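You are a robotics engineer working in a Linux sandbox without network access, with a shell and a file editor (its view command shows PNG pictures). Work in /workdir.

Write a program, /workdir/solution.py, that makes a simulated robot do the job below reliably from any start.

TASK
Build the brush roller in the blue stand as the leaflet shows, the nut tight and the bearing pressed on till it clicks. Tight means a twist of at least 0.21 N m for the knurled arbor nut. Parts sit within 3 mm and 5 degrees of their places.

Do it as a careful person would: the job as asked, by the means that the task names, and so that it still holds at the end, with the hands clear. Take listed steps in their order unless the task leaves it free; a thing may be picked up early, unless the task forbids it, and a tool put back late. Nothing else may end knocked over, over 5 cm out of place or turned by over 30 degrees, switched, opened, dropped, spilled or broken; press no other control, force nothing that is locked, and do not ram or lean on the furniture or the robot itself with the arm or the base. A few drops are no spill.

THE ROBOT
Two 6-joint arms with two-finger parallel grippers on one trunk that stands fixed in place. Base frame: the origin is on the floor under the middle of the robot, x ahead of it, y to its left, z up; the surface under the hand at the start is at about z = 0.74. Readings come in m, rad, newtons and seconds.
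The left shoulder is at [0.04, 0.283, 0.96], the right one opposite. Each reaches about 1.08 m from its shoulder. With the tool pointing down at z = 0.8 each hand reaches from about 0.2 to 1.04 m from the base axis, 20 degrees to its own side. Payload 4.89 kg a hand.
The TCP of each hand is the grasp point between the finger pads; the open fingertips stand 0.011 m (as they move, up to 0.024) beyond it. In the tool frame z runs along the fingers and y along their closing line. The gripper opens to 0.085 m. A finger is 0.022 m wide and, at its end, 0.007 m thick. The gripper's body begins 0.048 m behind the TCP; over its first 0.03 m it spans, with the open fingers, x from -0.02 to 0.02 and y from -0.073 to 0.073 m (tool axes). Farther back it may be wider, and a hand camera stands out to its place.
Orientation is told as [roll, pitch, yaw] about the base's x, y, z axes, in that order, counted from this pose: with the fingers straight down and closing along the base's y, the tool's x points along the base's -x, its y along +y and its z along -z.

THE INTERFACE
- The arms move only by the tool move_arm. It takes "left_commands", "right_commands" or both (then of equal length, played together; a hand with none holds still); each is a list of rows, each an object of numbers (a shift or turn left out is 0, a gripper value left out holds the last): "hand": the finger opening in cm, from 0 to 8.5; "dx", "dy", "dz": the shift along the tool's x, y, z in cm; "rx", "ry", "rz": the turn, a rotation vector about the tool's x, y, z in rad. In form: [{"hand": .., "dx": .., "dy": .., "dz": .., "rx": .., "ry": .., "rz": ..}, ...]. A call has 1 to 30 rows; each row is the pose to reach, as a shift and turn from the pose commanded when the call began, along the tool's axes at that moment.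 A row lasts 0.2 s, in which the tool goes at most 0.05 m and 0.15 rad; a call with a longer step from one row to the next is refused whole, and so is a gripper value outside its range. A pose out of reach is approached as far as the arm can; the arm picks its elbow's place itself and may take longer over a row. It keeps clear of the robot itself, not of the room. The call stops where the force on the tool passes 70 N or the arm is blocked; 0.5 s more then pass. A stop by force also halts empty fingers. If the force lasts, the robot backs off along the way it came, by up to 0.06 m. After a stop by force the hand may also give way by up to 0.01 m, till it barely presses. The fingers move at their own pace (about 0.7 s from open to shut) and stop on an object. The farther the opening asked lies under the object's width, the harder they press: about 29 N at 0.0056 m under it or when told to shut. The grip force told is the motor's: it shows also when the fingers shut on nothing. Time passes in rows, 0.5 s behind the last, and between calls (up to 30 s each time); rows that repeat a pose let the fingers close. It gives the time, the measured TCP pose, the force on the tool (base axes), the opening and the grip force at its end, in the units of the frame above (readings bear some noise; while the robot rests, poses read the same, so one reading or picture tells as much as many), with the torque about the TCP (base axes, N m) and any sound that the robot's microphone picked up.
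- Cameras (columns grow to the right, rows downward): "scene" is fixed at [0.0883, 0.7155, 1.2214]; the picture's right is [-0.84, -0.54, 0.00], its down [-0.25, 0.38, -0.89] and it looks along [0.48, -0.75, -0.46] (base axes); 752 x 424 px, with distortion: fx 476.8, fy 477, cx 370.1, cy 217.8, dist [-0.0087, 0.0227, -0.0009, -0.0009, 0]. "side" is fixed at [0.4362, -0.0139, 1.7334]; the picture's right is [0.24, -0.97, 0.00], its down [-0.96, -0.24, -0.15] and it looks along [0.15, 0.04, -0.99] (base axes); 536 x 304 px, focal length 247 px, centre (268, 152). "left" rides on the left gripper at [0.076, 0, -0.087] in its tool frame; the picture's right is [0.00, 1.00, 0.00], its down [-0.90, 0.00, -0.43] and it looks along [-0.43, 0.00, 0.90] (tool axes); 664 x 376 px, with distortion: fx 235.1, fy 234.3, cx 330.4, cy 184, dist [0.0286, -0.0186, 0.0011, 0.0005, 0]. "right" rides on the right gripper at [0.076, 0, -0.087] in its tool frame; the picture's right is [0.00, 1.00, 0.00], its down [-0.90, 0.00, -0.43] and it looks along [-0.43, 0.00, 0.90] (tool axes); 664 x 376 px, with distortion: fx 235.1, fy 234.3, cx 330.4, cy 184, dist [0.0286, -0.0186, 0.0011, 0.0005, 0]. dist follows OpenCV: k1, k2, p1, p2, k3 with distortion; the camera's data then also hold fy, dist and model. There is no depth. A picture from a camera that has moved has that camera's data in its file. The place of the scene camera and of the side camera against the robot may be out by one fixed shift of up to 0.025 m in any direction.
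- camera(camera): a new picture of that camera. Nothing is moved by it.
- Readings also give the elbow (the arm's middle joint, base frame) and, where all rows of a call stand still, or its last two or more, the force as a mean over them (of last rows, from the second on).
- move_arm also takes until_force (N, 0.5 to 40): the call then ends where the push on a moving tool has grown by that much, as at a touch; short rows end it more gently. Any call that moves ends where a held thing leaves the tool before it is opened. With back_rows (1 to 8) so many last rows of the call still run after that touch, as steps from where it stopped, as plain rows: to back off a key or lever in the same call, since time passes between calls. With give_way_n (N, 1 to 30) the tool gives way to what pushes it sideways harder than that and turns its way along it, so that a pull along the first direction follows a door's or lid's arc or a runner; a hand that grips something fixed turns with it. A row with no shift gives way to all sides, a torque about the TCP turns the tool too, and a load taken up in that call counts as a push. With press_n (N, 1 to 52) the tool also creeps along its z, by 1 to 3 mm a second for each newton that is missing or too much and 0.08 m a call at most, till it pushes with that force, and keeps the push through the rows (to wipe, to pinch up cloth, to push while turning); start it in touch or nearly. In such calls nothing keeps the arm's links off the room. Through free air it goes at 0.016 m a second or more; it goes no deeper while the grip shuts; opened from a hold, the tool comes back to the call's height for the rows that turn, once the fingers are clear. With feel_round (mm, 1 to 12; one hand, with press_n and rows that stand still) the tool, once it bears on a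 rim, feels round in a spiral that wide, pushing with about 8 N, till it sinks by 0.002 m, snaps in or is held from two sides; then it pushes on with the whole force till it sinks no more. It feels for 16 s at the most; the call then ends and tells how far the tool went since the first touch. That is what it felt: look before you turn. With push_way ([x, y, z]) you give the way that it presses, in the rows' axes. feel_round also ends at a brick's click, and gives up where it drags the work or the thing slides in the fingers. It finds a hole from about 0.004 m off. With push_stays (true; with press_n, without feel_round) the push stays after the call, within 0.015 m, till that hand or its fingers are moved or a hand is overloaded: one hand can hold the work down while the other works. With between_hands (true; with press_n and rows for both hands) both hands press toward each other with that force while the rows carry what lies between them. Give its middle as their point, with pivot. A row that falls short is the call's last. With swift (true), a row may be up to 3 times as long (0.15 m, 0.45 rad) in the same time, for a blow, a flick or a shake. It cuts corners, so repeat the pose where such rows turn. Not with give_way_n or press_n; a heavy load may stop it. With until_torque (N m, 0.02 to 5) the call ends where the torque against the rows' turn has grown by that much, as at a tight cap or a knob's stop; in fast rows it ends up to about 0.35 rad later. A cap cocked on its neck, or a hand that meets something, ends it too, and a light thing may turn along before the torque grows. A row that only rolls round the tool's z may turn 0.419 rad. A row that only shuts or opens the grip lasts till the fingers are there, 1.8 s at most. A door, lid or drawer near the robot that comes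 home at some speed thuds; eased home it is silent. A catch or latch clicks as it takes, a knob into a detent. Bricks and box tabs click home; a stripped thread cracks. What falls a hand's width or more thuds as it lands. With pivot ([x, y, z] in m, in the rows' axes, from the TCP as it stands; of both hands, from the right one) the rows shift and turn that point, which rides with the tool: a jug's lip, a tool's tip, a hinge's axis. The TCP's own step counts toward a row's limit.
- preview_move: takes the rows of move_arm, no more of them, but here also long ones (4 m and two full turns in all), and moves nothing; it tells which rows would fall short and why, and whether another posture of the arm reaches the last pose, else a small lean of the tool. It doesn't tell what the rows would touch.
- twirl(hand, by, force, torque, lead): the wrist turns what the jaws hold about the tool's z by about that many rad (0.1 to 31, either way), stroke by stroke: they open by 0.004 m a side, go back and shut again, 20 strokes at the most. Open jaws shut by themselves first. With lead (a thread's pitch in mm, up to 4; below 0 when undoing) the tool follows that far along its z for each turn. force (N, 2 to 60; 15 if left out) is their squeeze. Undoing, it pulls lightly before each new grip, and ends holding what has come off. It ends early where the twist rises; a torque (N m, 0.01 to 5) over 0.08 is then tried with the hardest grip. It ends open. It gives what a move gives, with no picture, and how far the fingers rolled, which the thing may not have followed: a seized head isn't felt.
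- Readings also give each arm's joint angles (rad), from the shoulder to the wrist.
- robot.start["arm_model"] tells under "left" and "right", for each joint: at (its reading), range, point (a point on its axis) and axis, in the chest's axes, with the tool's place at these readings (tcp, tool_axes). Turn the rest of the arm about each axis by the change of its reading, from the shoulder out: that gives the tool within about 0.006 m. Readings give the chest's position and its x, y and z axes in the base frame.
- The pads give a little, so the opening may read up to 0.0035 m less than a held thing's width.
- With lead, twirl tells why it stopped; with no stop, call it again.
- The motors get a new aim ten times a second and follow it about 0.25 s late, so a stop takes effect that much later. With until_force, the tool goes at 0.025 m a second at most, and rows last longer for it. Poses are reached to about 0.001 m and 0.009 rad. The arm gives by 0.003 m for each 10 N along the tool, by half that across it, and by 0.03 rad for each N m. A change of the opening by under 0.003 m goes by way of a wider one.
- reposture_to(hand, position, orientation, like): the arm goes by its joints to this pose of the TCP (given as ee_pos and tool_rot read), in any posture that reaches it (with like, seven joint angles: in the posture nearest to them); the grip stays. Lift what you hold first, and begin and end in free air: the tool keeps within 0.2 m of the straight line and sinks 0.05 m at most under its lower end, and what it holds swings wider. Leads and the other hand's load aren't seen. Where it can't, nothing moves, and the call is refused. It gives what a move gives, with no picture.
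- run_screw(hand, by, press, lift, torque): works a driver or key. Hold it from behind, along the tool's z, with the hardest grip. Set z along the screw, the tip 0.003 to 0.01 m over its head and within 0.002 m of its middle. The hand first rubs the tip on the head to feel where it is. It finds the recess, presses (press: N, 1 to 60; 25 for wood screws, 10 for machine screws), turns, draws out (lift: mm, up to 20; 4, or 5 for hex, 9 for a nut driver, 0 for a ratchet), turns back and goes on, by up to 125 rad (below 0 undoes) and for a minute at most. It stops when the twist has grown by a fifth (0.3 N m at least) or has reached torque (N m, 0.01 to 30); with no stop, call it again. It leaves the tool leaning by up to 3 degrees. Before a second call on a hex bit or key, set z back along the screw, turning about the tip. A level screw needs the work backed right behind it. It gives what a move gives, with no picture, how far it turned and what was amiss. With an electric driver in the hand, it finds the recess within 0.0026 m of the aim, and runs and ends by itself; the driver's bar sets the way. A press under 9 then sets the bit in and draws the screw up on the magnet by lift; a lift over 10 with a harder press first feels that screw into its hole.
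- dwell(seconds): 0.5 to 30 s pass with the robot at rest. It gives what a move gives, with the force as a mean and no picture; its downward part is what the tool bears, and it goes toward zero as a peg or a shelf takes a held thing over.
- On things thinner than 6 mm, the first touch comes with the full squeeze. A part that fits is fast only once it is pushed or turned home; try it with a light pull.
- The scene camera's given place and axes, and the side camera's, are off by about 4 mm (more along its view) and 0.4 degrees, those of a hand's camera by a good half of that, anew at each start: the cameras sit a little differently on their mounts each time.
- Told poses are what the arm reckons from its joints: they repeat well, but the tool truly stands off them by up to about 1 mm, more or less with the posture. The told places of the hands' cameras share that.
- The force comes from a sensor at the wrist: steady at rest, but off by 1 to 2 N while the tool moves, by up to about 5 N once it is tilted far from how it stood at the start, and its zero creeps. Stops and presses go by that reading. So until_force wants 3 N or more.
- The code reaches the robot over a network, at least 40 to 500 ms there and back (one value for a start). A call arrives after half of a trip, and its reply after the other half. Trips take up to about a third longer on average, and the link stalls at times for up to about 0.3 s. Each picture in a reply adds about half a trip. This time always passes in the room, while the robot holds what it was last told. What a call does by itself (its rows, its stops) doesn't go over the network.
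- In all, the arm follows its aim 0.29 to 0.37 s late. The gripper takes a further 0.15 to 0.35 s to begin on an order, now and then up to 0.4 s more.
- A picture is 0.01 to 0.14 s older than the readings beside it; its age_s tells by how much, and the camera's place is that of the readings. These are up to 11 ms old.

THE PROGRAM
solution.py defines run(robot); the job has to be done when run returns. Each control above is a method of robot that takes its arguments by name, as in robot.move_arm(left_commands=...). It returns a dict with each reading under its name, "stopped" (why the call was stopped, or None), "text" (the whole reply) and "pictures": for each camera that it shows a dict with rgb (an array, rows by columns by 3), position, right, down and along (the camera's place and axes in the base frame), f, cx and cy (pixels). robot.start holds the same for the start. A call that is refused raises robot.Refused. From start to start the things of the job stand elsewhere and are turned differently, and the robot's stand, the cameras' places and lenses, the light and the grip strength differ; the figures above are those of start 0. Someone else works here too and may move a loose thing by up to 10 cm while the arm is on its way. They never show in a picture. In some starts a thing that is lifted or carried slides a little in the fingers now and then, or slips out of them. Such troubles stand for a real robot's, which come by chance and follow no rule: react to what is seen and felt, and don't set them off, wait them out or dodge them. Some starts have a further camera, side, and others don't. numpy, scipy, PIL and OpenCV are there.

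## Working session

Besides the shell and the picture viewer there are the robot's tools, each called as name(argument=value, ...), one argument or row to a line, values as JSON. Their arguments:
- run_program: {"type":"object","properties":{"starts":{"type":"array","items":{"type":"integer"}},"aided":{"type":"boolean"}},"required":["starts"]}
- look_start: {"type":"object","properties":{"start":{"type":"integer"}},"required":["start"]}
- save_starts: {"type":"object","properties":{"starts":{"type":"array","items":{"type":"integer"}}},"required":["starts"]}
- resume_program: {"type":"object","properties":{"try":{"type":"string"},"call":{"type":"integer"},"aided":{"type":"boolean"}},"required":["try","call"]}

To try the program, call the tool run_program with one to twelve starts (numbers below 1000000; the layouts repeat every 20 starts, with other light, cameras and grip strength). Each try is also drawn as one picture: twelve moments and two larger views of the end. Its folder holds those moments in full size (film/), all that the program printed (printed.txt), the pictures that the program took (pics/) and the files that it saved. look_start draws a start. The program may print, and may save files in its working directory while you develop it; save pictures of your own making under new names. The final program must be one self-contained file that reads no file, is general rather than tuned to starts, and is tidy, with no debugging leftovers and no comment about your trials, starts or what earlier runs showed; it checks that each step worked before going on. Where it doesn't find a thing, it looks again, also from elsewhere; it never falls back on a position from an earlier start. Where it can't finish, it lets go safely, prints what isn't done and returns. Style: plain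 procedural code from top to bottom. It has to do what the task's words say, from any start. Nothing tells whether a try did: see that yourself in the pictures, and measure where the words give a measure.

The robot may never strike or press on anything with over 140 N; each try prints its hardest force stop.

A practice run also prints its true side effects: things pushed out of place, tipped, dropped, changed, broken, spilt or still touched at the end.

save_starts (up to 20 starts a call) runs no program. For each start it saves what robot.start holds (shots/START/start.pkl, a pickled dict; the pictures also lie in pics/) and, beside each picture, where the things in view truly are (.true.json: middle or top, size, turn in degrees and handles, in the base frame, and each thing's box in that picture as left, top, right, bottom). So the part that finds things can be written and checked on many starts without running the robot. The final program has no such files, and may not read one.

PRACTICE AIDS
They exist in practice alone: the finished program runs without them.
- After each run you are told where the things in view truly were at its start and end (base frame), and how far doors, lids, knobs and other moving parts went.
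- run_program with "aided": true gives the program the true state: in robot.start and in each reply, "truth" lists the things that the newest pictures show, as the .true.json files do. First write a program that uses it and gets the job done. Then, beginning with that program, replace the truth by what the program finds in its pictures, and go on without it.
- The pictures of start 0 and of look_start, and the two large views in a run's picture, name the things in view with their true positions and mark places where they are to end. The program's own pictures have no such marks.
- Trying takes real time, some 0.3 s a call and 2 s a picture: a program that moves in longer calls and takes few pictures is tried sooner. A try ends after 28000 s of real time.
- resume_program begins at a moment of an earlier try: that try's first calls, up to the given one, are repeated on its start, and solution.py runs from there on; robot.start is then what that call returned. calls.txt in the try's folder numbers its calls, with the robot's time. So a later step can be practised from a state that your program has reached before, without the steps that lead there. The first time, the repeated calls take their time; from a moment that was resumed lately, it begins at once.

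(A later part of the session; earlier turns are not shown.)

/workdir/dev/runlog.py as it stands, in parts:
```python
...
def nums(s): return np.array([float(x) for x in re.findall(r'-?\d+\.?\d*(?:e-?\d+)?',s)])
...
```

run_program(
  starts=[60,61,62,63,64,65,66,67,68,69,70,71],
  aided=true,
)

```text
start 60: the program ran to its end; ended at 251 s after 140 calls; force stops 0; side effects: none; picture: runs/021_start60/film.png
truly, at the start (base frame, m): arbor middle [0.67, 0.21, 0.839], turned -78.0 degrees; arbor flange middle [0.587, 0.321, 0.745], turned 175.0 degrees; steel wheel brush middle [0.459, -0.085, 0.75], turned -46.0 degrees; spacer ring middle [0.551, 0.213, 0.745], turned 32.0 degrees; brass wheel brush middle [0.736, 0.058, 0.75], turned 14.0 degrees; spacer ring middle [0.657, 0.39, 0.745], turned 173.0 degrees; nylon wheel brush middle [0.614, -0.145, 0.75], turned 33.0 degrees; arbor flange middle [0.488, 0.407, 0.745], turned -37.0 degrees; knurled arbor nut middle [0.566, -0.219, 0.747], turned -105.0 degrees; ball bearing middle [0.689, -0.024, 0.745], turned -164.0 degrees; leaflet middle [0.958, 0.1, 0.873], turned -86.0 degrees
truly, at the end (base frame, m): arbor middle [0.6, 0.05, 0.849], turned -179.0 degrees; arbor flange middle [0.6, 0.05, 0.803], turned 176.0 degrees; steel wheel brush middle [0.459, -0.085, 0.75], turned -46.0 degrees; spacer ring middle [0.551, 0.213, 0.745], turned 32.0 degrees; brass wheel brush middle [0.736, 0.058, 0.75], turned 14.0 degrees; spacer ring middle [0.657, 0.39, 0.745], turned 173.0 degrees; nylon wheel brush middle [0.614, -0.145, 0.75], turned 33.0 degrees; arbor flange middle [0.488, 0.407, 0.745], turned -37.0 degrees; knurled arbor nut middle [0.566, -0.219, 0.747], turned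 -105.0 degrees; ball bearing middle [0.689, -0.024, 0.745], turned -164.0 degrees
The brush roller is built.
sim time 250.9

start 61: the program ran to its end; ended at 325 s after 147 calls; force stops 0; side effects: none; picture: runs/021_start61/film.png
truly, at the start (base frame, m): arbor middle [0.72, 0.26, 0.839], turned -78.0 degrees; arbor flange middle [0.743, 0.405, 0.745], turned -168.0 degrees; steel wheel brush middle [0.799, 0.131, 0.75], turned -57.0 degrees; spacer ring middle [0.586, 0.242, 0.745], turned -49.0 degrees; brass wheel brush middle [0.537, -0.182, 0.75], turned 35.0 degrees; spacer ring middle [0.759, 0.207, 0.745], turned 90.0 degrees; nylon wheel brush middle [0.717, -0.243, 0.75], turned 152.0 degrees; arbor flange middle [0.491, 0.193, 0.745], turned -28.0 degrees; knurled arbor nut middle [0.688, -0.082, 0.747], turned 77.0 degrees; ball bearing middle [0.617, 0.011, 0.745], turned 93.0 degrees
truly, at the end (base frame, m): arbor middle [0.65, 0.1, 0.849], turned 180.0 degrees; arbor flange middle [0.743, 0.405, 0.745], turned -168.0 degrees; steel wheel brush middle [0.799, 0.131, 0.75], turned -57.0 degrees; spacer ring middle [0.586, 0.242, 0.745], turned -49.0 degrees; brass wheel brush middle [0.537, -0.182, 0.75], turned 35.0 degrees; spacer ring middle [0.759, 0.207, 0.745], turned 90.0 degrees; nylon wheel brush middle [0.717, -0.243, 0.75], turned 152.0 degrees; arbor flange middle [0.65, 0.1, 0.803], turned -28.0 degrees; knurled arbor nut middle [0.688, -0.082, 0.747], turned 77.0 degrees; ball bearing middle [0.617, 0.011, 0.745], turned 93.0 degrees
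The brush roller is built.
sim time 325.2

start 62: the program ran to its end; ended at 227 s after 112 calls; force stops 0; side effects: none; picture: runs/021_start62/film.png
truly, at the start (base frame, m): arbor middle [0.72, 0.26, 0.839], turned -78.0 degrees; arbor flange middle [0.751, 0.037, 0.745], turned -100.0 degrees; steel wheel brush middle [0.733, -0.201, 0.75], turned 20.0 degrees; spacer ring middle [0.82, 0.498, 0.745], turned -85.0 degrees; brass wheel brush middle [0.589, -0.031, 0.75], turned 21.0 degrees; spacer ring middle [0.811, 0.178, 0.745], turned -129.0 degrees; nylon wheel brush middle [0.625, -0.251, 0.75], turned 110.0 degrees; arbor flange middle [0.501, 0.018, 0.745], turned -65.0 degrees; knurled arbor nut middle [0.763, -0.107, 0.747], turned -54.0 degrees; ball bearing middle [0.52, -0.125, 0.745], turned -136.0 degrees
truly, at the end (base frame, m): arbor middle [0.65, 0.1, 0.849], turned -90.0 degrees; arbor flange middle [0.751, 0.037, 0.745], turned -100.0 degrees; steel wheel brush middle [0.733, -0.201, 0.75], turned 20.0 degrees; spacer ring middle [0.82, 0.498, 0.745], turned -85.0 degrees; brass wheel brush middle [0.589, -0.031, 0.75], turned 21.0 degrees; spacer ring middle [0.811, 0.178, 0.745], turned -129.0 degrees; nylon wheel brush middle [0.625, -0.251, 0.75], turned 110.0 degrees; arbor flange middle [0.65, 0.1, 0.803], turned -66.0 degrees; knurled arbor nut middle [0.763, -0.107, 0.747], turned -54.0 degrees; ball bearing middle [0.52, -0.125, 0.745], turned -136.0 degrees
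The brush roller is built.
sim time 226.9

start 63: the program ran to its end; ended at 215 s after 116 calls; force stops 0; side effects: none; picture: runs/021_start63/film.png
truly, at the start (base frame, m): arbor middle [0.67, 0.21, 0.839], turned -78.0 degrees; arbor flange middle [0.451, 0.173, 0.745], turned 88.0 degrees; steel wheel brush middle [0.646, -0.219, 0.75], turned 69.0 degrees; spacer ring middle [0.559, 0.253, 0.745], turned 158.0 degrees; brass wheel brush middle [0.57, -0.116, 0.75], turned 49.0 degrees; spacer ring middle [0.847, 0.23, 0.745], turned -86.0 degrees; nylon wheel brush middle [0.531, 0.14, 0.75], turned -103.0 degrees; arbor flange middle [0.576, 0.484, 0.745], turned 55.0 degrees; knurled arbor nut middle [0.777, -0.086, 0.747], turned -66.0 degrees; ball bearing middle [0.679, -0.087, 0.745], turned 21.0 degrees; leaflet middle [0.936, -0.034, 0.873], turned -84.0 degrees
truly, at the end (base frame, m): arbor middle [0.6, 0.05, 0.849], turned -90.0 degrees; arbor flange middle [0.6, 0.05, 0.803], turned 82.0 degrees; steel wheel brush middle [0.646, -0.219, 0.75], turned 69.0 degrees; spacer ring middle [0.559, 0.253, 0.745], turned 158.0 degrees; brass wheel brush middle [0.57, -0.116, 0.75], turned 49.0 degrees; spacer ring middle [0.847, 0.23, 0.745], turned -86.0 degrees; nylon wheel brush middle [0.531, 0.14, 0.75], turned -103.0 degrees; arbor flange middle [0.576, 0.484, 0.745], turned 55.0 degrees; knurled arbor nut middle [0.777, -0.086, 0.747], turned -66.0 degrees; ball bearing middle [0.679, -0.087, 0.745], turned 21.0 degrees
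The brush roller is built.
sim time 215.0

start 64: the program ran to its end; ended at 348 s after 163 calls; force stops 0; side effects: none; picture: runs/021_start64/film.png
truly, at the start (base frame, m): arbor middle [0.72, 0.16, 0.839], turned -78.0 degrees; arbor flange middle [0.78, -0.051, 0.745], turned 32.0 degrees; steel wheel brush middle [0.658, -0.093, 0.75], turned -68.0 degrees; spacer ring middle [0.698, 0.316, 0.745], turned 164.0 degrees; brass wheel brush middle [0.528, -0.037, 0.75], turned -59.0 degrees; spacer ring middle [0.655, 0.391, 0.745], turned -105.0 degrees; nylon wheel brush middle [0.725, -0.35, 0.75], turned 140.0 degrees; arbor flange middle [0.82, 0.109, 0.745], turned -73.0 degrees; knurled arbor nut middle [0.729, -0.202, 0.747], turned -171.0 degrees; ball bearing middle [0.489, -0.239, 0.745], turned -101.0 degrees
truly, at the end (base frame, m): arbor middle [0.65, 0.0, 0.849], turned -91.0 degrees; arbor flange middle [0.788, -0.055, 0.745], turned 30.0 degrees; steel wheel brush middle [0.657, -0.094, 0.75], turned -69.0 degrees; spacer ring middle [0.698, 0.316, 0.745], turned 164.0 degrees; brass wheel brush middle [0.528, -0.037, 0.75], turned -59.0 degrees; spacer ring middle [0.655, 0.391, 0.745], turned -105.0 degrees; nylon wheel brush middle [0.725, -0.35, 0.75], turned 140.0 degrees; arbor flange middle [0.65, 0.0, 0.803], turned -80.0 degrees; knurled arbor nut middle [0.729, -0.202, 0.747], turned -171.0 degrees; ball bearing middle [0.489, -0.239, 0.745], turned -101.0 degrees
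The brush roller is built.
sim time 348.1

start 65: the program ran to its end; ended at 199 s after 114 calls; force stops 0; side effects: none; picture: runs/021_start65/film.png
truly, at the start (base frame, m): arbor middle [0.77, 0.21, 0.839], turned -78.0 degrees; arbor flange middle [0.838, 0.035, 0.745], turned 74.0 degrees; steel wheel brush middle [0.871, -0.06, 0.75], turned 133.0 degrees; spacer ring middle [0.86, 0.12, 0.745], turned -121.0 degrees; brass wheel brush middle [0.797, -0.329, 0.75], turned -32.0 degrees; spacer ring middle [0.547, 0.107, 0.745], turned -53.0 degrees; nylon wheel brush middle [0.625, -0.155, 0.75], turned -54.0 degrees; arbor flange middle [0.786, 0.328, 0.745], turned -48.0 degrees; knurled arbor nut middle [0.695, -0.077, 0.747], turned -118.0 degrees; ball bearing middle [0.787, -0.188, 0.745], turned -55.0 degrees
truly, at the end (base frame, m): arbor middle [0.7, 0.05, 0.849], turned -90.0 degrees; arbor flange middle [0.7, 0.05, 0.803], turned 73.0 degrees; steel wheel brush middle [0.871, -0.06, 0.75], turned 133.0 degrees; spacer ring middle [0.86, 0.12, 0.745], turned -121.0 degrees; brass wheel brush middle [0.797, -0.329, 0.75], turned -32.0 degrees; spacer ring middle [0.547, 0.107, 0.745], turned -53.0 degrees; nylon wheel brush middle [0.625, -0.155, 0.75], turned -54.0 degrees; arbor flange middle [0.786, 0.328, 0.745], turned -48.0 degrees; knurled arbor nut middle [0.695, -0.077, 0.747], turned -118.0 degrees; ball bearing middle [0.787, -0.188, 0.745], turned -55.0 degrees
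The brush roller is built.
sim time 198.6

start 66: the program ran to its end; ended at 341 s after 179 calls; force stops 0; side effects: none; picture: runs/021_start66/film.png
truly, at the start (base frame, m): arbor middle [0.67, 0.26, 0.839], turned -78.0 degrees; arbor flange middle [0.503, -0.024, 0.745], turned -121.0 degrees; steel wheel brush middle [0.442, -0.322, 0.75], turned 100.0 degrees; spacer ring middle [0.696, 0.178, 0.745], turned -85.0 degrees; brass wheel brush middle [0.754, 0.095, 0.75], turned 126.0 degrees; spacer ring middle [0.744, 0.301, 0.745], turned 82.0 degrees; nylon wheel brush middle [0.509, -0.148, 0.75], turned -148.0 degrees; arbor flange middle [0.568, 0.398, 0.745], turned 88.0 degrees; knurled arbor nut middle [0.81, -0.315, 0.747], turned -94.0 degrees; ball bearing middle [0.691, -0.093, 0.745], turned 50.0 degrees; leaflet middle [0.931, 0.079, 0.873], turned -89.0 degrees
truly, at the end (base frame, m): arbor middle [0.6, 0.1, 0.849], turned -180.0 degrees; arbor flange middle [0.6, 0.1, 0.803], turned 157.0 degrees; steel wheel brush middle [0.442, -0.322, 0.75], turned 100.0 degrees; spacer ring middle [0.717, 0.232, 0.745], turned -125.0 degrees; brass wheel brush middle [0.755, 0.095, 0.75], turned 124.0 degrees; spacer ring middle [0.744, 0.301, 0.745], turned 82.0 degrees; nylon wheel brush middle [0.509, -0.148, 0.75], turned -148.0 degrees; arbor flange middle [0.568, 0.398, 0.745], turned 88.0 degrees; knurled arbor nut middle [0.81, -0.315, 0.747], turned -94.0 degrees; ball bearing middle [0.691, -0.093, 0.745], turned 50.0 degrees
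The brush roller is built.
sim time 340.6

start 67: the program ran to its end; ended at 459 s after 228 calls; force stops 0; side effects: none; picture: runs/021_start67/film.png
truly, at the start (base frame, m): arbor middle [0.72, 0.26, 0.839], turned -78.0 degrees; arbor flange middle [0.61, 0.384, 0.745], turned 100.0 degrees; steel wheel brush middle [0.728, 0.092, 0.75], turned 52.0 degrees; spacer ring middle [0.73, 0.434, 0.745], turned -63.0 degrees; brass wheel brush middle [0.822, 0.005, 0.75], turned 18.0 degrees; spacer ring middle [0.823, 0.292, 0.745], turned 35.0 degrees; nylon wheel brush middle [0.592, -0.069, 0.75], turned -70.0 degrees; arbor flange middle [0.826, 0.206, 0.745], turned 119.0 degrees; knurled arbor nut middle [0.69, -0.143, 0.747], turned 53.0 degrees; ball bearing middle [0.663, -0.285, 0.745], turned 27.0 degrees
truly, at the end (base frame, m): arbor middle [0.65, 0.1, 0.849], turned -91.0 degrees; arbor flange middle [0.61, 0.384, 0.745], turned 100.0 degrees; steel wheel brush middle [0.748, 0.104, 0.75], turned 75.0 degrees; spacer ring middle [0.73, 0.434, 0.745], turned -63.0 degrees; brass wheel brush middle [0.822, 0.005, 0.75], turned 18.0 degrees; spacer ring middle [0.823, 0.292, 0.745], turned 35.0 degrees; nylon wheel brush middle [0.592, -0.069, 0.75], turned -70.0 degrees; arbor flange middle [0.65, 0.1, 0.803], turned 112.0 degrees; knurled arbor nut middle [0.69, -0.143, 0.747], turned 53.0 degrees; ball bearing middle [0.663, -0.285, 0.745], turned 27.0 degrees
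The brush roller is built.
sim time 458.8

start 68: the program ran to its end; ended at 215 s after 114 calls; force stops 0; side effects: none; picture: runs/021_start68/film.png
truly, at the start (base frame, m): arbor middle [0.67, 0.21, 0.839], turned -78.0 degrees; arbor flange middle [0.728, -0.026, 0.745], turned -40.0 degrees; steel wheel brush middle [0.477, -0.034, 0.75], turned 136.0 degrees; spacer ring middle [0.645, 0.421, 0.745], turned 30.0 degrees; brass wheel brush middle [0.642, -0.182, 0.75], turned -22.0 degrees; spacer ring middle [0.806, 0.061, 0.745], turned 55.0 degrees; nylon wheel brush middle [0.397, -0.177, 0.75], turned -94.0 degrees; arbor flange middle [0.519, 0.258, 0.745], turned 51.0 degrees; knurled arbor nut middle [0.727, -0.194, 0.747], turned -63.0 degrees; ball bearing middle [0.621, -0.088, 0.745], turned -69.0 degrees; leaflet middle [0.976, 0.084, 0.873], turned -97.0 degrees; supply carton middle [1.025, -0.46, 0.79], turned -94.0 degrees
truly, at the end (base frame, m): arbor middle [0.6, 0.05, 0.849], turned -91.0 degrees; arbor flange middle [0.728, -0.026, 0.745], turned -40.0 degrees; steel wheel brush middle [0.477, -0.034, 0.75], turned 136.0 degrees; spacer ring middle [0.645, 0.421, 0.745], turned 30.0 degrees; brass wheel brush middle [0.642, -0.182, 0.75], turned -22.0 degrees; spacer ring middle [0.806, 0.061, 0.745], turned 55.0 degrees; nylon wheel brush middle [0.397, -0.177, 0.75], turned -94.0 degrees; arbor flange middle [0.6, 0.05, 0.803], turned 42.0 degrees; knurled arbor nut middle [0.727, -0.194, 0.747], turned -63.0 degrees; ball bearing middle [0.621, -0.088, 0.745], turned -69.0 degrees
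The brush roller is built.
sim time 215.1

start 69: the program ran to its end; ended at 258 s after 115 calls; force stops 0; side effects: none; picture: runs/021_start69/film.png
truly, at the start (base frame, m): arbor middle [0.72, 0.21, 0.839], turned -78.0 degrees; arbor flange middle [0.627, 0.292, 0.745], turned 161.0 degrees; steel wheel brush middle [0.54, -0.266, 0.75], turned 65.0 degrees; spacer ring middle [0.818, 0.056, 0.745], turned -158.0 degrees; brass wheel brush middle [0.498, 0.09, 0.75], turned 120.0 degrees; spacer ring middle [0.584, 0.226, 0.745], turned 75.0 degrees; nylon wheel brush middle [0.793, -0.113, 0.75], turned -86.0 degrees; arbor flange middle [0.866, 0.338, 0.745], turned 128.0 degrees; knurled arbor nut middle [0.647, -0.178, 0.747], turned 124.0 degrees; ball bearing middle [0.726, -0.034, 0.745], turned -156.0 degrees
truly, at the end (base frame, m): arbor middle [0.723, 0.042, 0.78], turned 82.0 degrees; arbor flange middle [0.627, 0.292, 0.745], turned 161.0 degrees; steel wheel brush middle [0.54, -0.266, 0.75], turned 65.0 degrees; spacer ring middle [0.818, 0.056, 0.745], turned -158.0 degrees; brass wheel brush middle [0.498, 0.09, 0.75], turned 120.0 degrees; spacer ring middle [0.584, 0.226, 0.745], turned 75.0 degrees; nylon wheel brush middle [0.793, -0.113, 0.75], turned -86.0 degrees; arbor flange middle [0.866, 0.338, 0.745], turned 128.0 degrees; knurled arbor nut middle [0.647, -0.178, 0.747], turned 124.0 degrees; ball bearing middle [0.726, -0.034, 0.745], turned -156.0 degrees
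Stopped: the arbor got away and was not found. Not done: arbor, flange.
sim time 257.8

start 70: the program ran to its end; ended at 327 s after 177 calls; force stops 0; side effects: none; picture: runs/021_start70/film.png
truly, at the start (base frame, m): arbor middle [0.72, 0.11, 0.839], turned -78.0 degrees; arbor flange middle [0.536, 0.104, 0.745], turned 42.0 degrees; steel wheel brush middle [0.783, -0.197, 0.75], turned -136.0 degrees; spacer ring middle [0.75, 0.258, 0.745], turned 159.0 degrees; brass wheel brush middle [0.612, -0.184, 0.75], turned 96.0 degrees; spacer ring middle [0.522, 0.01, 0.745], turned 135.0 degrees; nylon wheel brush middle [0.565, -0.278, 0.75], turned -6.0 degrees; arbor flange middle [0.762, -0.027, 0.745], turned -159.0 degrees; knurled arbor nut middle [0.649, -0.262, 0.747], turned -92.0 degrees; ball bearing middle [0.703, -0.37, 0.745], turned 19.0 degrees
truly, at the end (base frame, m): arbor middle [0.65, -0.05, 0.849], turned -180.0 degrees; arbor flange middle [0.65, -0.05, 0.803], turned 49.0 degrees; steel wheel brush middle [0.783, -0.197, 0.75], turned -136.0 degrees; spacer ring middle [0.75, 0.258, 0.745], turned 159.0 degrees; brass wheel brush middle [0.612, -0.184, 0.75], turned 96.0 degrees; spacer ring middle [0.522, 0.01, 0.745], turned 135.0 degrees; nylon wheel brush middle [0.565, -0.278, 0.75], turned -6.0 degrees; arbor flange middle [0.762, -0.027, 0.745], turned -159.0 degrees; knurled arbor nut middle [0.649, -0.262, 0.747], turned -92.0 degrees; ball bearing middle [0.703, -0.37, 0.745], turned 19.0 degrees
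The brush roller is built.
sim time 326.7

start 71: the program ran to its end; ended at 340 s after 169 calls; force stops 0; side effects: none; picture: runs/021_start71/film.png
truly, at the start (base frame, m): arbor middle [0.67, 0.16, 0.839], turned -78.0 degrees; arbor flange middle [0.704, -0.033, 0.745], turned -84.0 degrees; steel wheel brush middle [0.41, -0.038, 0.75], turned 46.0 degrees; spacer ring middle [0.556, 0.124, 0.745], turned 99.0 degrees; brass wheel brush middle [0.507, -0.039, 0.75], turned 117.0 degrees; spacer ring middle [0.481, 0.129, 0.745], turned -107.0 degrees; nylon wheel brush middle [0.558, -0.362, 0.75], turned 109.0 degrees; arbor flange middle [0.714, 0.062, 0.745], turned 58.0 degrees; knurled arbor nut middle [0.653, -0.177, 0.747], turned -53.0 degrees; ball bearing middle [0.505, -0.239, 0.745], turned 123.0 degrees; leaflet middle [0.894, 0.013, 0.873], turned -87.0 degrees
truly, at the end (base frame, m): arbor middle [0.6, 0.0, 0.849], turned -90.0 degrees; arbor flange middle [0.718, -0.128, 0.745], turned -82.0 degrees; steel wheel brush middle [0.41, -0.038, 0.75], turned 46.0 degrees; spacer ring middle [0.55, 0.123, 0.745], turned 100.0 degrees; brass wheel brush middle [0.507, -0.039, 0.75], turned 117.0 degrees; spacer ring middle [0.481, 0.129, 0.745], turned -107.0 degrees; nylon wheel brush middle [0.558, -0.362, 0.75], turned 109.0 degrees; arbor flange middle [0.6, 0.0, 0.803], turned 68.0 degrees; knurled arbor nut middle [0.653, -0.177, 0.747], turned -53.0 degrees; ball bearing middle [0.505, -0.239, 0.745], turned 123.0 degrees
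The brush roller is built.
sim time 339.5
```

```bash
cd /workdir; for s in 60 61 62 64 66 67 69 70 71; do echo "== $s"; grep -E "DROP|TRUTH arbor \[|find_arbor ->|pick_up|grip_arbor ->|seat_arbor ->|sink_arbor ->|thud|left the" runs/021_start$s/log.txt | cut -c1-150 | sed -n 3,25p; python3 - <<E
import re,sys
sys.path.insert(0,'dev')
from runlog import nums
import numpy as np
m=[(np.linalg.norm(nums(x[1])),l[:110]) for l in open('runs/021_start$s/log.txt') if (x:=re.search(r' F \[(.*?)\]',l))]
print('   maxF',max(m))
E
done
```

```text
== 60
  77.9      DROP share 0.573869674746098 speed 0.012
  82.8    seat_arbor -> False
  95.4             TRUTH arbor [0.667, 0.126, 0.831] yaw -79.0 tilt 0 [0.74, 0.922]
 126.0    find_arbor -> ([666.9 126.9 738. ] None)
 152.8    grip_arbor -> True
 156.8           TRUTH arbor [0.662, 0.05, 0.902] yaw -79.0 tilt 0 [0.811, 0.993]
 208.2      sink_arbor -> True
 214.5           TRUTH arbor [0.6, 0.05, 0.849] yaw -179.0 tilt 0 [0.758, 0.94]
 214.5    seat_arbor -> True
   maxF (np.float64(5.914389233048499), " 208.2        #116 move_ l [600.1  52.4 909.4] [  -0.1   -2.3 -100.3] F [0.4 0.1 5.9] Tz 0.03 w 15.6 43.7 {'pr")
== 61
  85.8      DROP share 0.7178839350563263 speed 0.035
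  89.3    seat_arbor -> False
  97.4             TRUTH arbor [0.733, 0.042, 0.751] yaw 98.0 tilt 93 [0.732, 0.77]
 140.2    find_arbor -> ([732.  42. 751.] 4.88)
 140.2    pick_up_lying (left [732.  42. 751.] 4.88)
 208.9             TRUTH arbor [0.47, 0.45, 0.831] yaw -180.0 tilt 0 [0.74, 0.922]
 236.6    find_arbor -> ([469.1 450.4 742.9] None)
 262.6    grip_arbor -> True
 273.4           TRUTH arbor [0.71, 0.1, 0.906] yaw -179.0 tilt 0 [0.815, 0.997]
 283.4      sink_arbor -> True
 287.9           TRUTH arbor [0.65, 0.1, 0.849] yaw -180.0 tilt 0 [0.758, 0.94]
 287.9    seat_arbor -> True
 321.8           TRUTH arbor [0.65, 0.1, 0.849] yaw 180.0 tilt 0 [0.758, 0.94]
   maxF (np.float64(12.557866060760482), " 198.2      #87 move_ l [487.6 450.3 850.2] [178.7  86.9 178.8] F [ 5.1 -2.5 11.2] Tz -0.25 w 16.1 33.2 {'unti")
== 62
  91.4      DROP share 0.4899912587744008 speed 0.012
  96.0    seat_arbor -> False
 104.6             TRUTH arbor [0.716, 0.19, 0.831] yaw -83.0 tilt 0 [0.74, 0.922]
 135.3    find_arbor -> ([715.8 190.4 744.9] None)
 163.9    grip_arbor -> True
 168.4           TRUTH arbor [0.709, 0.1, 0.906] yaw -83.0 tilt 0 [0.815, 0.997]
 182.5      sink_arbor -> True
 187.8           TRUTH arbor [0.65, 0.1, 0.849] yaw -90.0 tilt 0 [0.758, 0.94]
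 187.8    seat_arbor -> True
   maxF (np.float64(6.103277807866851), " 182.5        #89 move_ l [650.5  99.8 905.2] [-0.2 -1.1 -7.2] F [-1.   0.5  6. ] Tz -0.02 w 16.0 29.1 {'press")
== 64
  80.0      DROP share 0.09667490362277036 speed 0.035
  83.3    seat_arbor -> False
  95.8             TRUTH arbor [0.768, -0.032, 0.751] yaw -8.0 tilt 93 [0.731, 0.772]
 139.3    find_arbor -> ([770. -30. 751.] 4.16)
 158.2    pick_up_lying (right [770. -30. 751.] 4.16)
 216.1             TRUTH arbor [0.47, -0.45, 0.831] yaw -58.0 tilt 0 [0.74, 0.922]
 241.9    find_arbor -> ([ 469.1 -450.2  741.6] None)
 267.0    grip_arbor -> True
 279.1           TRUTH arbor [0.71, 0.0, 0.906] yaw -58.0 tilt 0 [0.815, 0.997]
 302.4      sink_arbor -> True
 308.2           TRUTH arbor [0.65, 0.0, 0.849] yaw -91.0 tilt 0 [0.758, 0.94]
 308.2    seat_arbor -> True
   maxF (np.float64(5.136146415358502), " 292.4        #133 move_ r [650.3   0.5 937.1] [ -0.2  -1.5 -18.9] F [-0.1  0.6  5.1] Tz 0.01 w 15.6 22.8 {'pr")
== 66
  77.8      DROP share 0.5405933750298666 speed 0.01
  81.4    seat_arbor -> False
  89.1             TRUTH arbor [0.746, 0.19, 0.751] yaw 82.0 tilt 93 [0.73, 0.772]
 117.2    find_arbor -> ([748. 190. 751.] 6.12)
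 117.2    pick_up_lying (left [748. 190. 751.] 6.12)
 183.8             TRUTH arbor [0.469, 0.449, 0.831] yaw -102.0 tilt 0 [0.74, 0.922]
 208.6    find_arbor -> ([469.3 449.6 743.1] None)
 232.9    grip_arbor -> True
 242.7           TRUTH arbor [0.66, 0.101, 0.906] yaw -102.0 tilt 0 [0.815, 0.997]
 283.0      sink_arbor -> True
 289.1           TRUTH arbor [0.6, 0.1, 0.849] yaw -180.0 tilt 0 [0.758, 0.94]
 289.1    seat_arbor -> True
   maxF (np.float64(6.576473218982953), " 283.0        #144 move_ l [601.1  99.1 905.3] [  0.1  -1.2 -78.3] F [-1.6  1.   6.3] Tz -0.01 w 15.7 27.8 {'p")
== 67
  80.9      DROP share 0.3701015388939486 speed 0.01
  84.6    seat_arbor -> False
  92.4             TRUTH arbor [0.677, 0.181, 0.757] yaw -143.0 tilt 97 [0.731, 0.783]
 120.7    find_arbor -> ([664. 198. 751.] 2.2)
 120.7    pick_up_lying (left [664. 198. 751.] 2.2)
 160.2      #82 move_ l [ 484.3  450.4 1053.2] [179.2  87.2 179.4] F [-0.1  2.3 -0.6] Tz 0.29 w 0.0 30.5  heard: thud | stopped in row 14 (left hand):
 186.7             TRUTH arbor [0.384, 0.455, 0.751] yaw -142.0 tilt 93 [0.731, 0.772]
 214.6    find_arbor -> ([386. 454. 751.] 2.6)
 214.6    pick_up_lying (left [386. 454. 751.] 2.6)
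 277.5             TRUTH arbor [0.47, 0.45, 0.831] yaw -9.0 tilt 0 [0.74, 0.922]
 302.7    find_arbor -> ([469.8 450.4 744. ] None)
 327.2    grip_arbor -> True
 337.6           TRUTH arbor [0.709, 0.1, 0.906] yaw -10.0 tilt 0 [0.815, 0.997]
 380.8      sink_arbor -> True
 386.9           TRUTH arbor [0.65, 0.1, 0.849] yaw -91.0 tilt 0 [0.758, 0.94]
 386.9    seat_arbor -> True
 402.0        #193 move_ l [825.5 205.3 985.2] [-0.1 -0.3 -0.3] F [ 0.   0.3 -0.6] Tz 0.0 w 0.0 32.3  heard: thud | stopped in row 7 (left hand): the 
 419.3        #205 move_ l [825.2 206.3 933.6] [-0.1 -0.2 -0.3] F [ 1.6  0.3 -2. ] Tz 0.01 w 0.0 22.1  stopped in row 7 (left hand): the held thing le
   maxF (np.float64(7.518643494673756), " 380.8        #179 move_ l [649.   99.7 905.1] [  0.   -0.9 -82. ] F [2.4 0.6 7.1] Tz 0.03 w 15.6 41.4 {'press")
== 69
  87.3      DROP share 0.691414926049744 speed 0.01
  91.5    seat_arbor -> False
 104.1             TRUTH arbor [0.723, 0.042, 0.78] yaw 82.0 tilt 68 [0.733, 0.826]
   maxF (np.float64(2.3108440016582685), '  87.3      #50 move_ l [710.8  50.8 967.6] [ 0.1 -0.1  0. ] F [-0.5  0.5 -2.2] Tz 0.0 w 15.6 41.5  \n')
== 70
  82.1      DROP share 0.9773544719649007 speed 0.025
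  86.4    seat_arbor -> False
  99.1             TRUTH arbor [0.713, -0.02, 0.831] yaw -84.0 tilt 0 [0.74, 0.922]
 140.4    find_arbor -> ([712.2 -20.2 735.3] None)
 173.1    grip_arbor -> True
 176.2           TRUTH arbor [0.71, -0.05, 0.905] yaw -84.0 tilt 0 [0.814, 0.996]
 223.7      sink_arbor -> False
 229.8           TRUTH arbor [0.711, -0.051, 0.904] yaw -80.0 tilt 1 [0.812, 0.995]
 280.8      sink_arbor -> True
 287.1           TRUTH arbor [0.65, -0.05, 0.849] yaw -180.0 tilt 0 [0.758, 0.94]
 287.1    seat_arbor -> True
   maxF (np.float64(5.562373594069353), " 252.1        #135 move_ r [650.9 -51.3 937.6] [  0.1  -1.1 -40.9] F [-0.3  1.3  5.4] Tz 0.01 w 15.5 21.6 {'pr")
== 71
  77.4      DROP share 0.5965629028564198 speed 0.035
  80.9    seat_arbor -> False
  93.3             TRUTH arbor [0.592, 0.183, 0.751] yaw 162.0 tilt 93 [0.728, 0.775]
 126.1    find_arbor -> ([592. 180. 751.] 1.28)
 126.1    pick_up_lying (left [592. 180. 751.] 1.28)
 191.4             TRUTH arbor [0.47, 0.449, 0.831] yaw -57.0 tilt 0 [0.74, 0.922]
 216.6    find_arbor -> ([468.2 448.4 744.2] None)
 242.4    grip_arbor -> True
 254.0           TRUTH arbor [0.66, 0.0, 0.907] yaw -56.0 tilt 0 [0.816, 0.998]
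 277.1      sink_arbor -> True
 282.7           TRUTH arbor [0.6, 0.0, 0.849] yaw -90.0 tilt 0 [0.758, 0.94]
 282.7    seat_arbor -> True
   maxF (np.float64(7.088723439378913), " 181.4      #87 move_ l [487.1 449.7 856.2] [-176.7   86.7 -176.4] F [0.2 1.1 7. ] Tz 0.24 w 15.7 29.1 {'until")
```

```bash
cd /workdir; cat > /tmp/t.py <<'E'
import sys,time; sys.path.insert(0,'/workdir/dev')
from runlog import *
np.set_printoptions(precision=1,suppress=True,linewidth=200)
for path in sorted(sum((glob.glob('/workdir/runs/%s*'%r) for r in ('015','017','019','020','021')),[])):
    L=open(path+'/log.txt').read().split('\n'); T=None
    for i,l in enumerate(L):
        if 'TRUTH arbor [' in l: T=nums(l.split('TRUTH')[1])
        if ' sink_arbor (' in l:
            f=L[i-1].split('->')[1]; v=re.findall(r'\[([^\]]*)\]',f); foot=nums(v[0]); R=nums(v[1])
            st=nums(re.findall(r'\[([^\]]*)\]',L[i-2].split('->')[1])[0])
            hand=nums(re.findall(r'\[([^\]]*)\]',[k for k in L[i-9:i] if 'move_' in k][-1])[0])
            j=next(k for k in range(i,len(L)) if 'sink_arbor ->' in L[k])
            yaw=nums(re.findall(r'\[([^\]]*)\]',L[j-1])[1])[2]
            init=nums(re.findall(r'\[([^\]]*)\]',L[i-1])[0])
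            print(path.split('/')[-1],'init-hand',init-hand,'fit-hand',foot-hand,'pitch %.1f'%R[1],'foot-true',foot-[T[0]*1000,T[1]*1000,T[5]*1000],'sock',st[:2]-np.round(st[:2]/50)*50,'yaw0',T[3],'->',round(T[3]+yaw),L[j].split()[-1],f.split()[-1])
E
python3 /tmp/t.py
```

```text
015_start40 init-hand [   0.     0.5 -146.5] fit-hand [  -2.5    0.  -148.6] pitch 0.6 foot-true [-1.8  0.   0.6] sock [-0.5 -0.3] yaw0 -79.0 -> -90 True 4.739)
015_start41 init-hand [   1.2    0.3 -147.1] fit-hand [  -1.5    0.6 -146.6] pitch 0.3 foot-true [-1.7  0.4  0.5] sock [-1.  -0.1] yaw0 -78.0 -> -89 True 5.083)
015_start42 init-hand [   0.6   -0.6 -147. ] fit-hand [  -2.2   -0.5 -146.7] pitch 0.5 foot-true [-1.6  0.   0. ] sock [-0.9 -0.1] yaw0 -72.0 -> -87 True 4.547)
015_start43 init-hand [   0.     1.  -146.5] fit-hand [   1.     0.6 -146.9] pitch 0.5 foot-true [-1.5  0.5  0. ] sock [-0.6  0.1] yaw0 -78.0 -> -89 True 4.454)
015_start44 init-hand [   0.3    0.  -146.7] fit-hand [  -0.6    0.  -148.3] pitch 0.3 foot-true [ 0.7 -0.4 -0.3] sock [ 0.8 -0.6] yaw0 -78.0 -> -89 True 5.001)
015_start45 init-hand [  -0.2    0.4 -146.9] fit-hand [  -3.     0.6 -146.5] pitch 0.8 foot-true [-1.4  0.4  1. ] sock [-0.4  0.7] yaw0 -78.0 -> -89 True 4.782)
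015_start50 init-hand [  -0.4   -1.1 -146.9] fit-hand [  -2.7   -1.4 -146.6] pitch 0.8 foot-true [-1.  -0.1  0.8] sock [0.7 1. ] yaw0 -78.0 -> -89 True 4.659)
017_start72 init-hand [  -1.    -1.4 -146.7] fit-hand [  -3.3   -0.6 -146.5] pitch 1.0 foot-true [-2.6 -0.3  0.8] sock [-1.3  0.6] yaw0 -78.0 -> -89 True 4.51)
017_start73 init-hand [   0.1    0.8 -147.3] fit-hand [  -3.     0.7 -146.9] pitch 0.8 foot-true [-2.1  0.3  0. ] sock [-0.9 -0.5] yaw0 -78.0 -> -89 True 4.774)
017_start74 init-hand [   0.3    0.2 -147. ] fit-hand [  -1.3   -0.6 -147.4] pitch 0.7 foot-true [-1.7 -1.4 -0.5] sock [-0.7 -0.9] yaw0 -78.0 -> -89 True 4.959)
017_start75 init-hand [  -0.4   -1.5 -146.8] fit-hand [   0.1   -1.  -147. ] pitch 1.0 foot-true [-2.3 -0.2 -0.1] sock [-1.2 -0.1] yaw0 -78.0 -> -89 True 4.476)
017_start76 init-hand [   0.    -0.1 -147.4] fit-hand [   1.3    1.1 -147.1] pitch 0.8 foot-true [-1.4  2.   0.5] sock [-0.9  0.4] yaw0 -78.0 -> -90 True 4.326)
017_start77 init-hand [  -0.2    0.  -147.2] fit-hand [  -2.5    0.2 -146.9] pitch 0.6 foot-true [-1.8  0.4  0.7] sock [-0.1 -0.1] yaw0 -78.0 -> -89 True 4.727)
017_start78 init-hand [   0.5   -0.1 -147.2] fit-hand [  -1.7    0.  -146.9] pitch 0.8 foot-true [-0.9  0.5  0.4] sock [0.5 0.5] yaw0 -78.0 -> -89 True 4.87)
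017_start79 init-hand [  -0.1   -0.4 -146.8] fit-hand [  -3.    -0.2 -147.1] pitch 1.1 foot-true [-2.3 -0.2 -0.7] sock [-1.  -0.2] yaw0 -78.0 -> -89 True 4.279)
017_start86 init-hand [   0.4   -0.9 -147.2] fit-hand [  -2.2   -0.7 -147.1] pitch 0.8 foot-true [-1.4 -0.3  0.4] sock [-0.7 -0.1] yaw0 -78.0 -> -89 True 4.215)
017_start87 init-hand [   0.    -0.3 -147. ] fit-hand [   1.    -0.4 -146.4] pitch 0.8 foot-true [-1.8 -0.9 -0.2] sock [-1.3 -0.5] yaw0 -78.0 -> -89 True 3.679)
017_start89 init-hand [   0.    -0.8 -147.3] fit-hand [  -0.6   -1.4 -147.3] pitch 0.4 foot-true [-0.6 -1.5  0.5] sock [0.1 0.3] yaw0 -78.0 -> -89 True 4.76)
017_start91 init-hand [   0.     0.5 -146.7] fit-hand [  -2.    -0.2 -145.9] pitch 0.5 foot-true [-0.3  0.   0.3] sock [-0.6  0.3] yaw0 -78.0 -> -89 True 4.673)
019_start80 init-hand [  -0.7   -1.1 -146.5] fit-hand [  -3.4   -0.1 -146.2] pitch 1.1 foot-true [-2.6 -0.1  0.3] sock [-0.9  0.8] yaw0 -78.0 -> -89 True 4.064)
019_start81 init-hand [  -0.1    0.  -146.8] fit-hand [  -1.6    0.3 -147.2] pitch 0.6 foot-true [-1.2  0.7 -0.2] sock [ 0.3 -0.1] yaw0 -78.0 -> -89 True 4.099)
019_start82 init-hand [   0.2    0.4 -147.9] fit-hand [  -1.8    0.3 -147.5] pitch 0.6 foot-true [-2.4 -0.1  0.7] sock [-0.9 -0.2] yaw0 -78.0 -> -93 False 3.985)
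019_start82 init-hand [  -2.4    0.3 -147.4] fit-hand [  -5.6    0.4 -151.5] pitch 2.1 foot-true [-4.9 -0.1  0.4] sock [-0.7 -0.1] yaw0 -78.0 -> -93 True 4.303)
019_start83 init-hand [  -0.9   -1.  -146.7] fit-hand [  -3.    -0.5 -146. ] pitch 1.1 foot-true [-1.5  0.4  0.5] sock [0.  0.9] yaw0 -77.0 -> -88 True 4.255)
019_start84 init-hand [   0.2   -0.5 -146.5] fit-hand [  -1.6    0.1 -146.9] pitch 0.8 foot-true [-1.2  0.5 -0.4] sock [ 0.7 -0.4] yaw0 -78.0 -> -89 True 4.345)
019_start85 init-hand [   0.1    0.  -146.2] fit-hand [   1.3   -0.6 -146.2] pitch 0.7 foot-true [-1.3 -0.3  0.3] sock [-0.6  0.1] yaw0 -78.0 -> -89 True 4.554)
019_start88 init-hand [   0.1   -0.4 -146.9] fit-hand [  -2.4   -0.8 -146.1] pitch 0.7 foot-true [-1.   0.2  0.7] sock [-0.4  0.4] yaw0 -78.0 -> -89 True 5.287)
019_start90 init-hand [   0.1    0.1 -147.3] fit-hand [  -3.3   -0.4 -147.2] pitch 0.9 foot-true [-1.7 -0.4  0.5] sock [-0.4  0.4] yaw0 -78.0 -> -89 True 4.208)
019_start92 init-hand [  -1.    -0.9 -147.5] fit-hand [  -3.3   -0.5 -147.5] pitch 1.2 foot-true [-1.9 -0.3 -0.5] sock [-0.1  0.8] yaw0 -78.0 -> -89 True 5.017)
019_start94 init-hand [   0.     0.3 -147. ] fit-hand [   1.4    0.4 -146.9] pitch 0.7 foot-true [-1.8 -0.1  0.5] sock [-0.7 -0.7] yaw0 -78.0 -> -89 True 4.662)
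019_start96 init-hand [  -1.2    1.1 -146.9] fit-hand [  -2.6    1.  -147.1] pitch 0.9 foot-true [-1.4  0.7  0. ] sock [ 0.2 -0.6] yaw0 -78.0 -> -89 True 4.769)
019_start98 init-hand [   0.4   -0.8 -146.9] fit-hand [  -2.6   -1.2 -146.9] pitch 0.8 foot-true [-2.1 -0.8 -0.4] sock [-1.1  0.4] yaw0 -77.0 -> -88 True 4.788)
020_start61 init-hand [  -0.7    0.  -149.1] fit-hand [  -0.7    0.  -149.1] pitch 1.1 foot-true [-2.6  0.9 -0.7] sock [-1.1  0.5] yaw0 -80.0 -> -91 True 4.967)
020_start62 init-hand [   2.2   -0.3 -149.1] fit-hand [   2.2   -0.3 -149.1] pitch -0.2 foot-true [0.5 0.  0.3] sock [-0.7  0.3] yaw0 -83.0 -> -90 True 4.218)
021_start60 init-hand [  -2.9    0.3 -151.9] fit-hand [  -2.9    0.3 -151.9] pitch 1.9 foot-true [-3.6  1.2 -0.7] sock [0.4 0.9] yaw0 -79.0 -> -179 True 4.283)
021_start61 init-hand [  -2.     0.6 -146.6] fit-hand [  -2.     0.6 -146.6] pitch 0.8 foot-true [-1.6  1.3  0.1] sock [-1.2  0.7] yaw0 -179.0 -> -179 True 4.946)
021_start62 init-hand [  -2.4    0.7 -147.1] fit-hand [  -2.4    0.7 -147.1] pitch 0.8 foot-true [-1.4  0.5  0. ] sock [-0.4  0.5] yaw0 -83.0 -> -90 True 4.339)
021_start63 init-hand [  -1.4   -0.3 -148. ] fit-hand [  -1.4   -0.3 -148. ] pitch 0.8 foot-true [-1.3 -0.6  0.1] sock [-0.9  0.6] yaw0 -80.0 -> -91 True 4.691)
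021_start64 init-hand [  -4.2    0.2 -147.3] fit-hand [  -4.2    0.2 -147.3] pitch 1.5 foot-true [-3.9 -0.3 -0.4] sock [-0.1  0.2] yaw0 -58.0 -> -91 True 4.283)
021_start65 init-hand [  -2.2    0.4 -146.9] fit-hand [  -2.2    0.4 -146.9] pitch 0.8 foot-true [-1.5  0.9  0.5] sock [0.3 1.3] yaw0 -79.0 -> -90 True 4.169)
021_start66 init-hand [  -2.9   -0.1 -147.4] fit-hand [  -2.9   -0.1 -147.4] pitch 1.1 foot-true [-2.4 -0.2 -0.3] sock [0.7 0. ] yaw0 -102.0 -> -180 True 4.542)
021_start67 init-hand [  -2.     0.1 -146.9] fit-hand [  -2.     0.1 -146.9] pitch 1.0 foot-true [-2.2 -0.9 -0.2] sock [-0.4 -0.1] yaw0 -10.0 -> -92 True 4.276)
021_start68 init-hand [  -2.4   -0.3 -146.8] fit-hand [  -2.4   -0.3 -146.8] pitch 0.4 foot-true [-0.9  0.3  0.4] sock [0.4 0.8] yaw0 -83.0 -> -91 True 4.704)
021_start70 init-hand [  -5.3   -1.1 -148.4] fit-hand [  -5.3   -1.1 -148.4] pitch 2.2 foot-true [-5.3 -1.9 -0.3] sock [-0.1 -1.4] yaw0 -84.0 -> -184 False 4.637)
021_start70 init-hand [  -3.5   -0.5 -148.3] fit-hand [  -3.5   -0.5 -148.3] pitch 1.3 foot-true [-3.9 -1.3  0. ] sock [ 0.  -1.5] yaw0 -80.0 -> -181 True 4.528)
021_start71 init-hand [  -2.3   -0.8 -146.7] fit-hand [  -2.3   -0.8 -146.7] pitch 0.6 foot-true [-2.6 -0.1  0. ] sock [-1.3  1.1] yaw0 -56.0 -> -89 True 4.977)
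```

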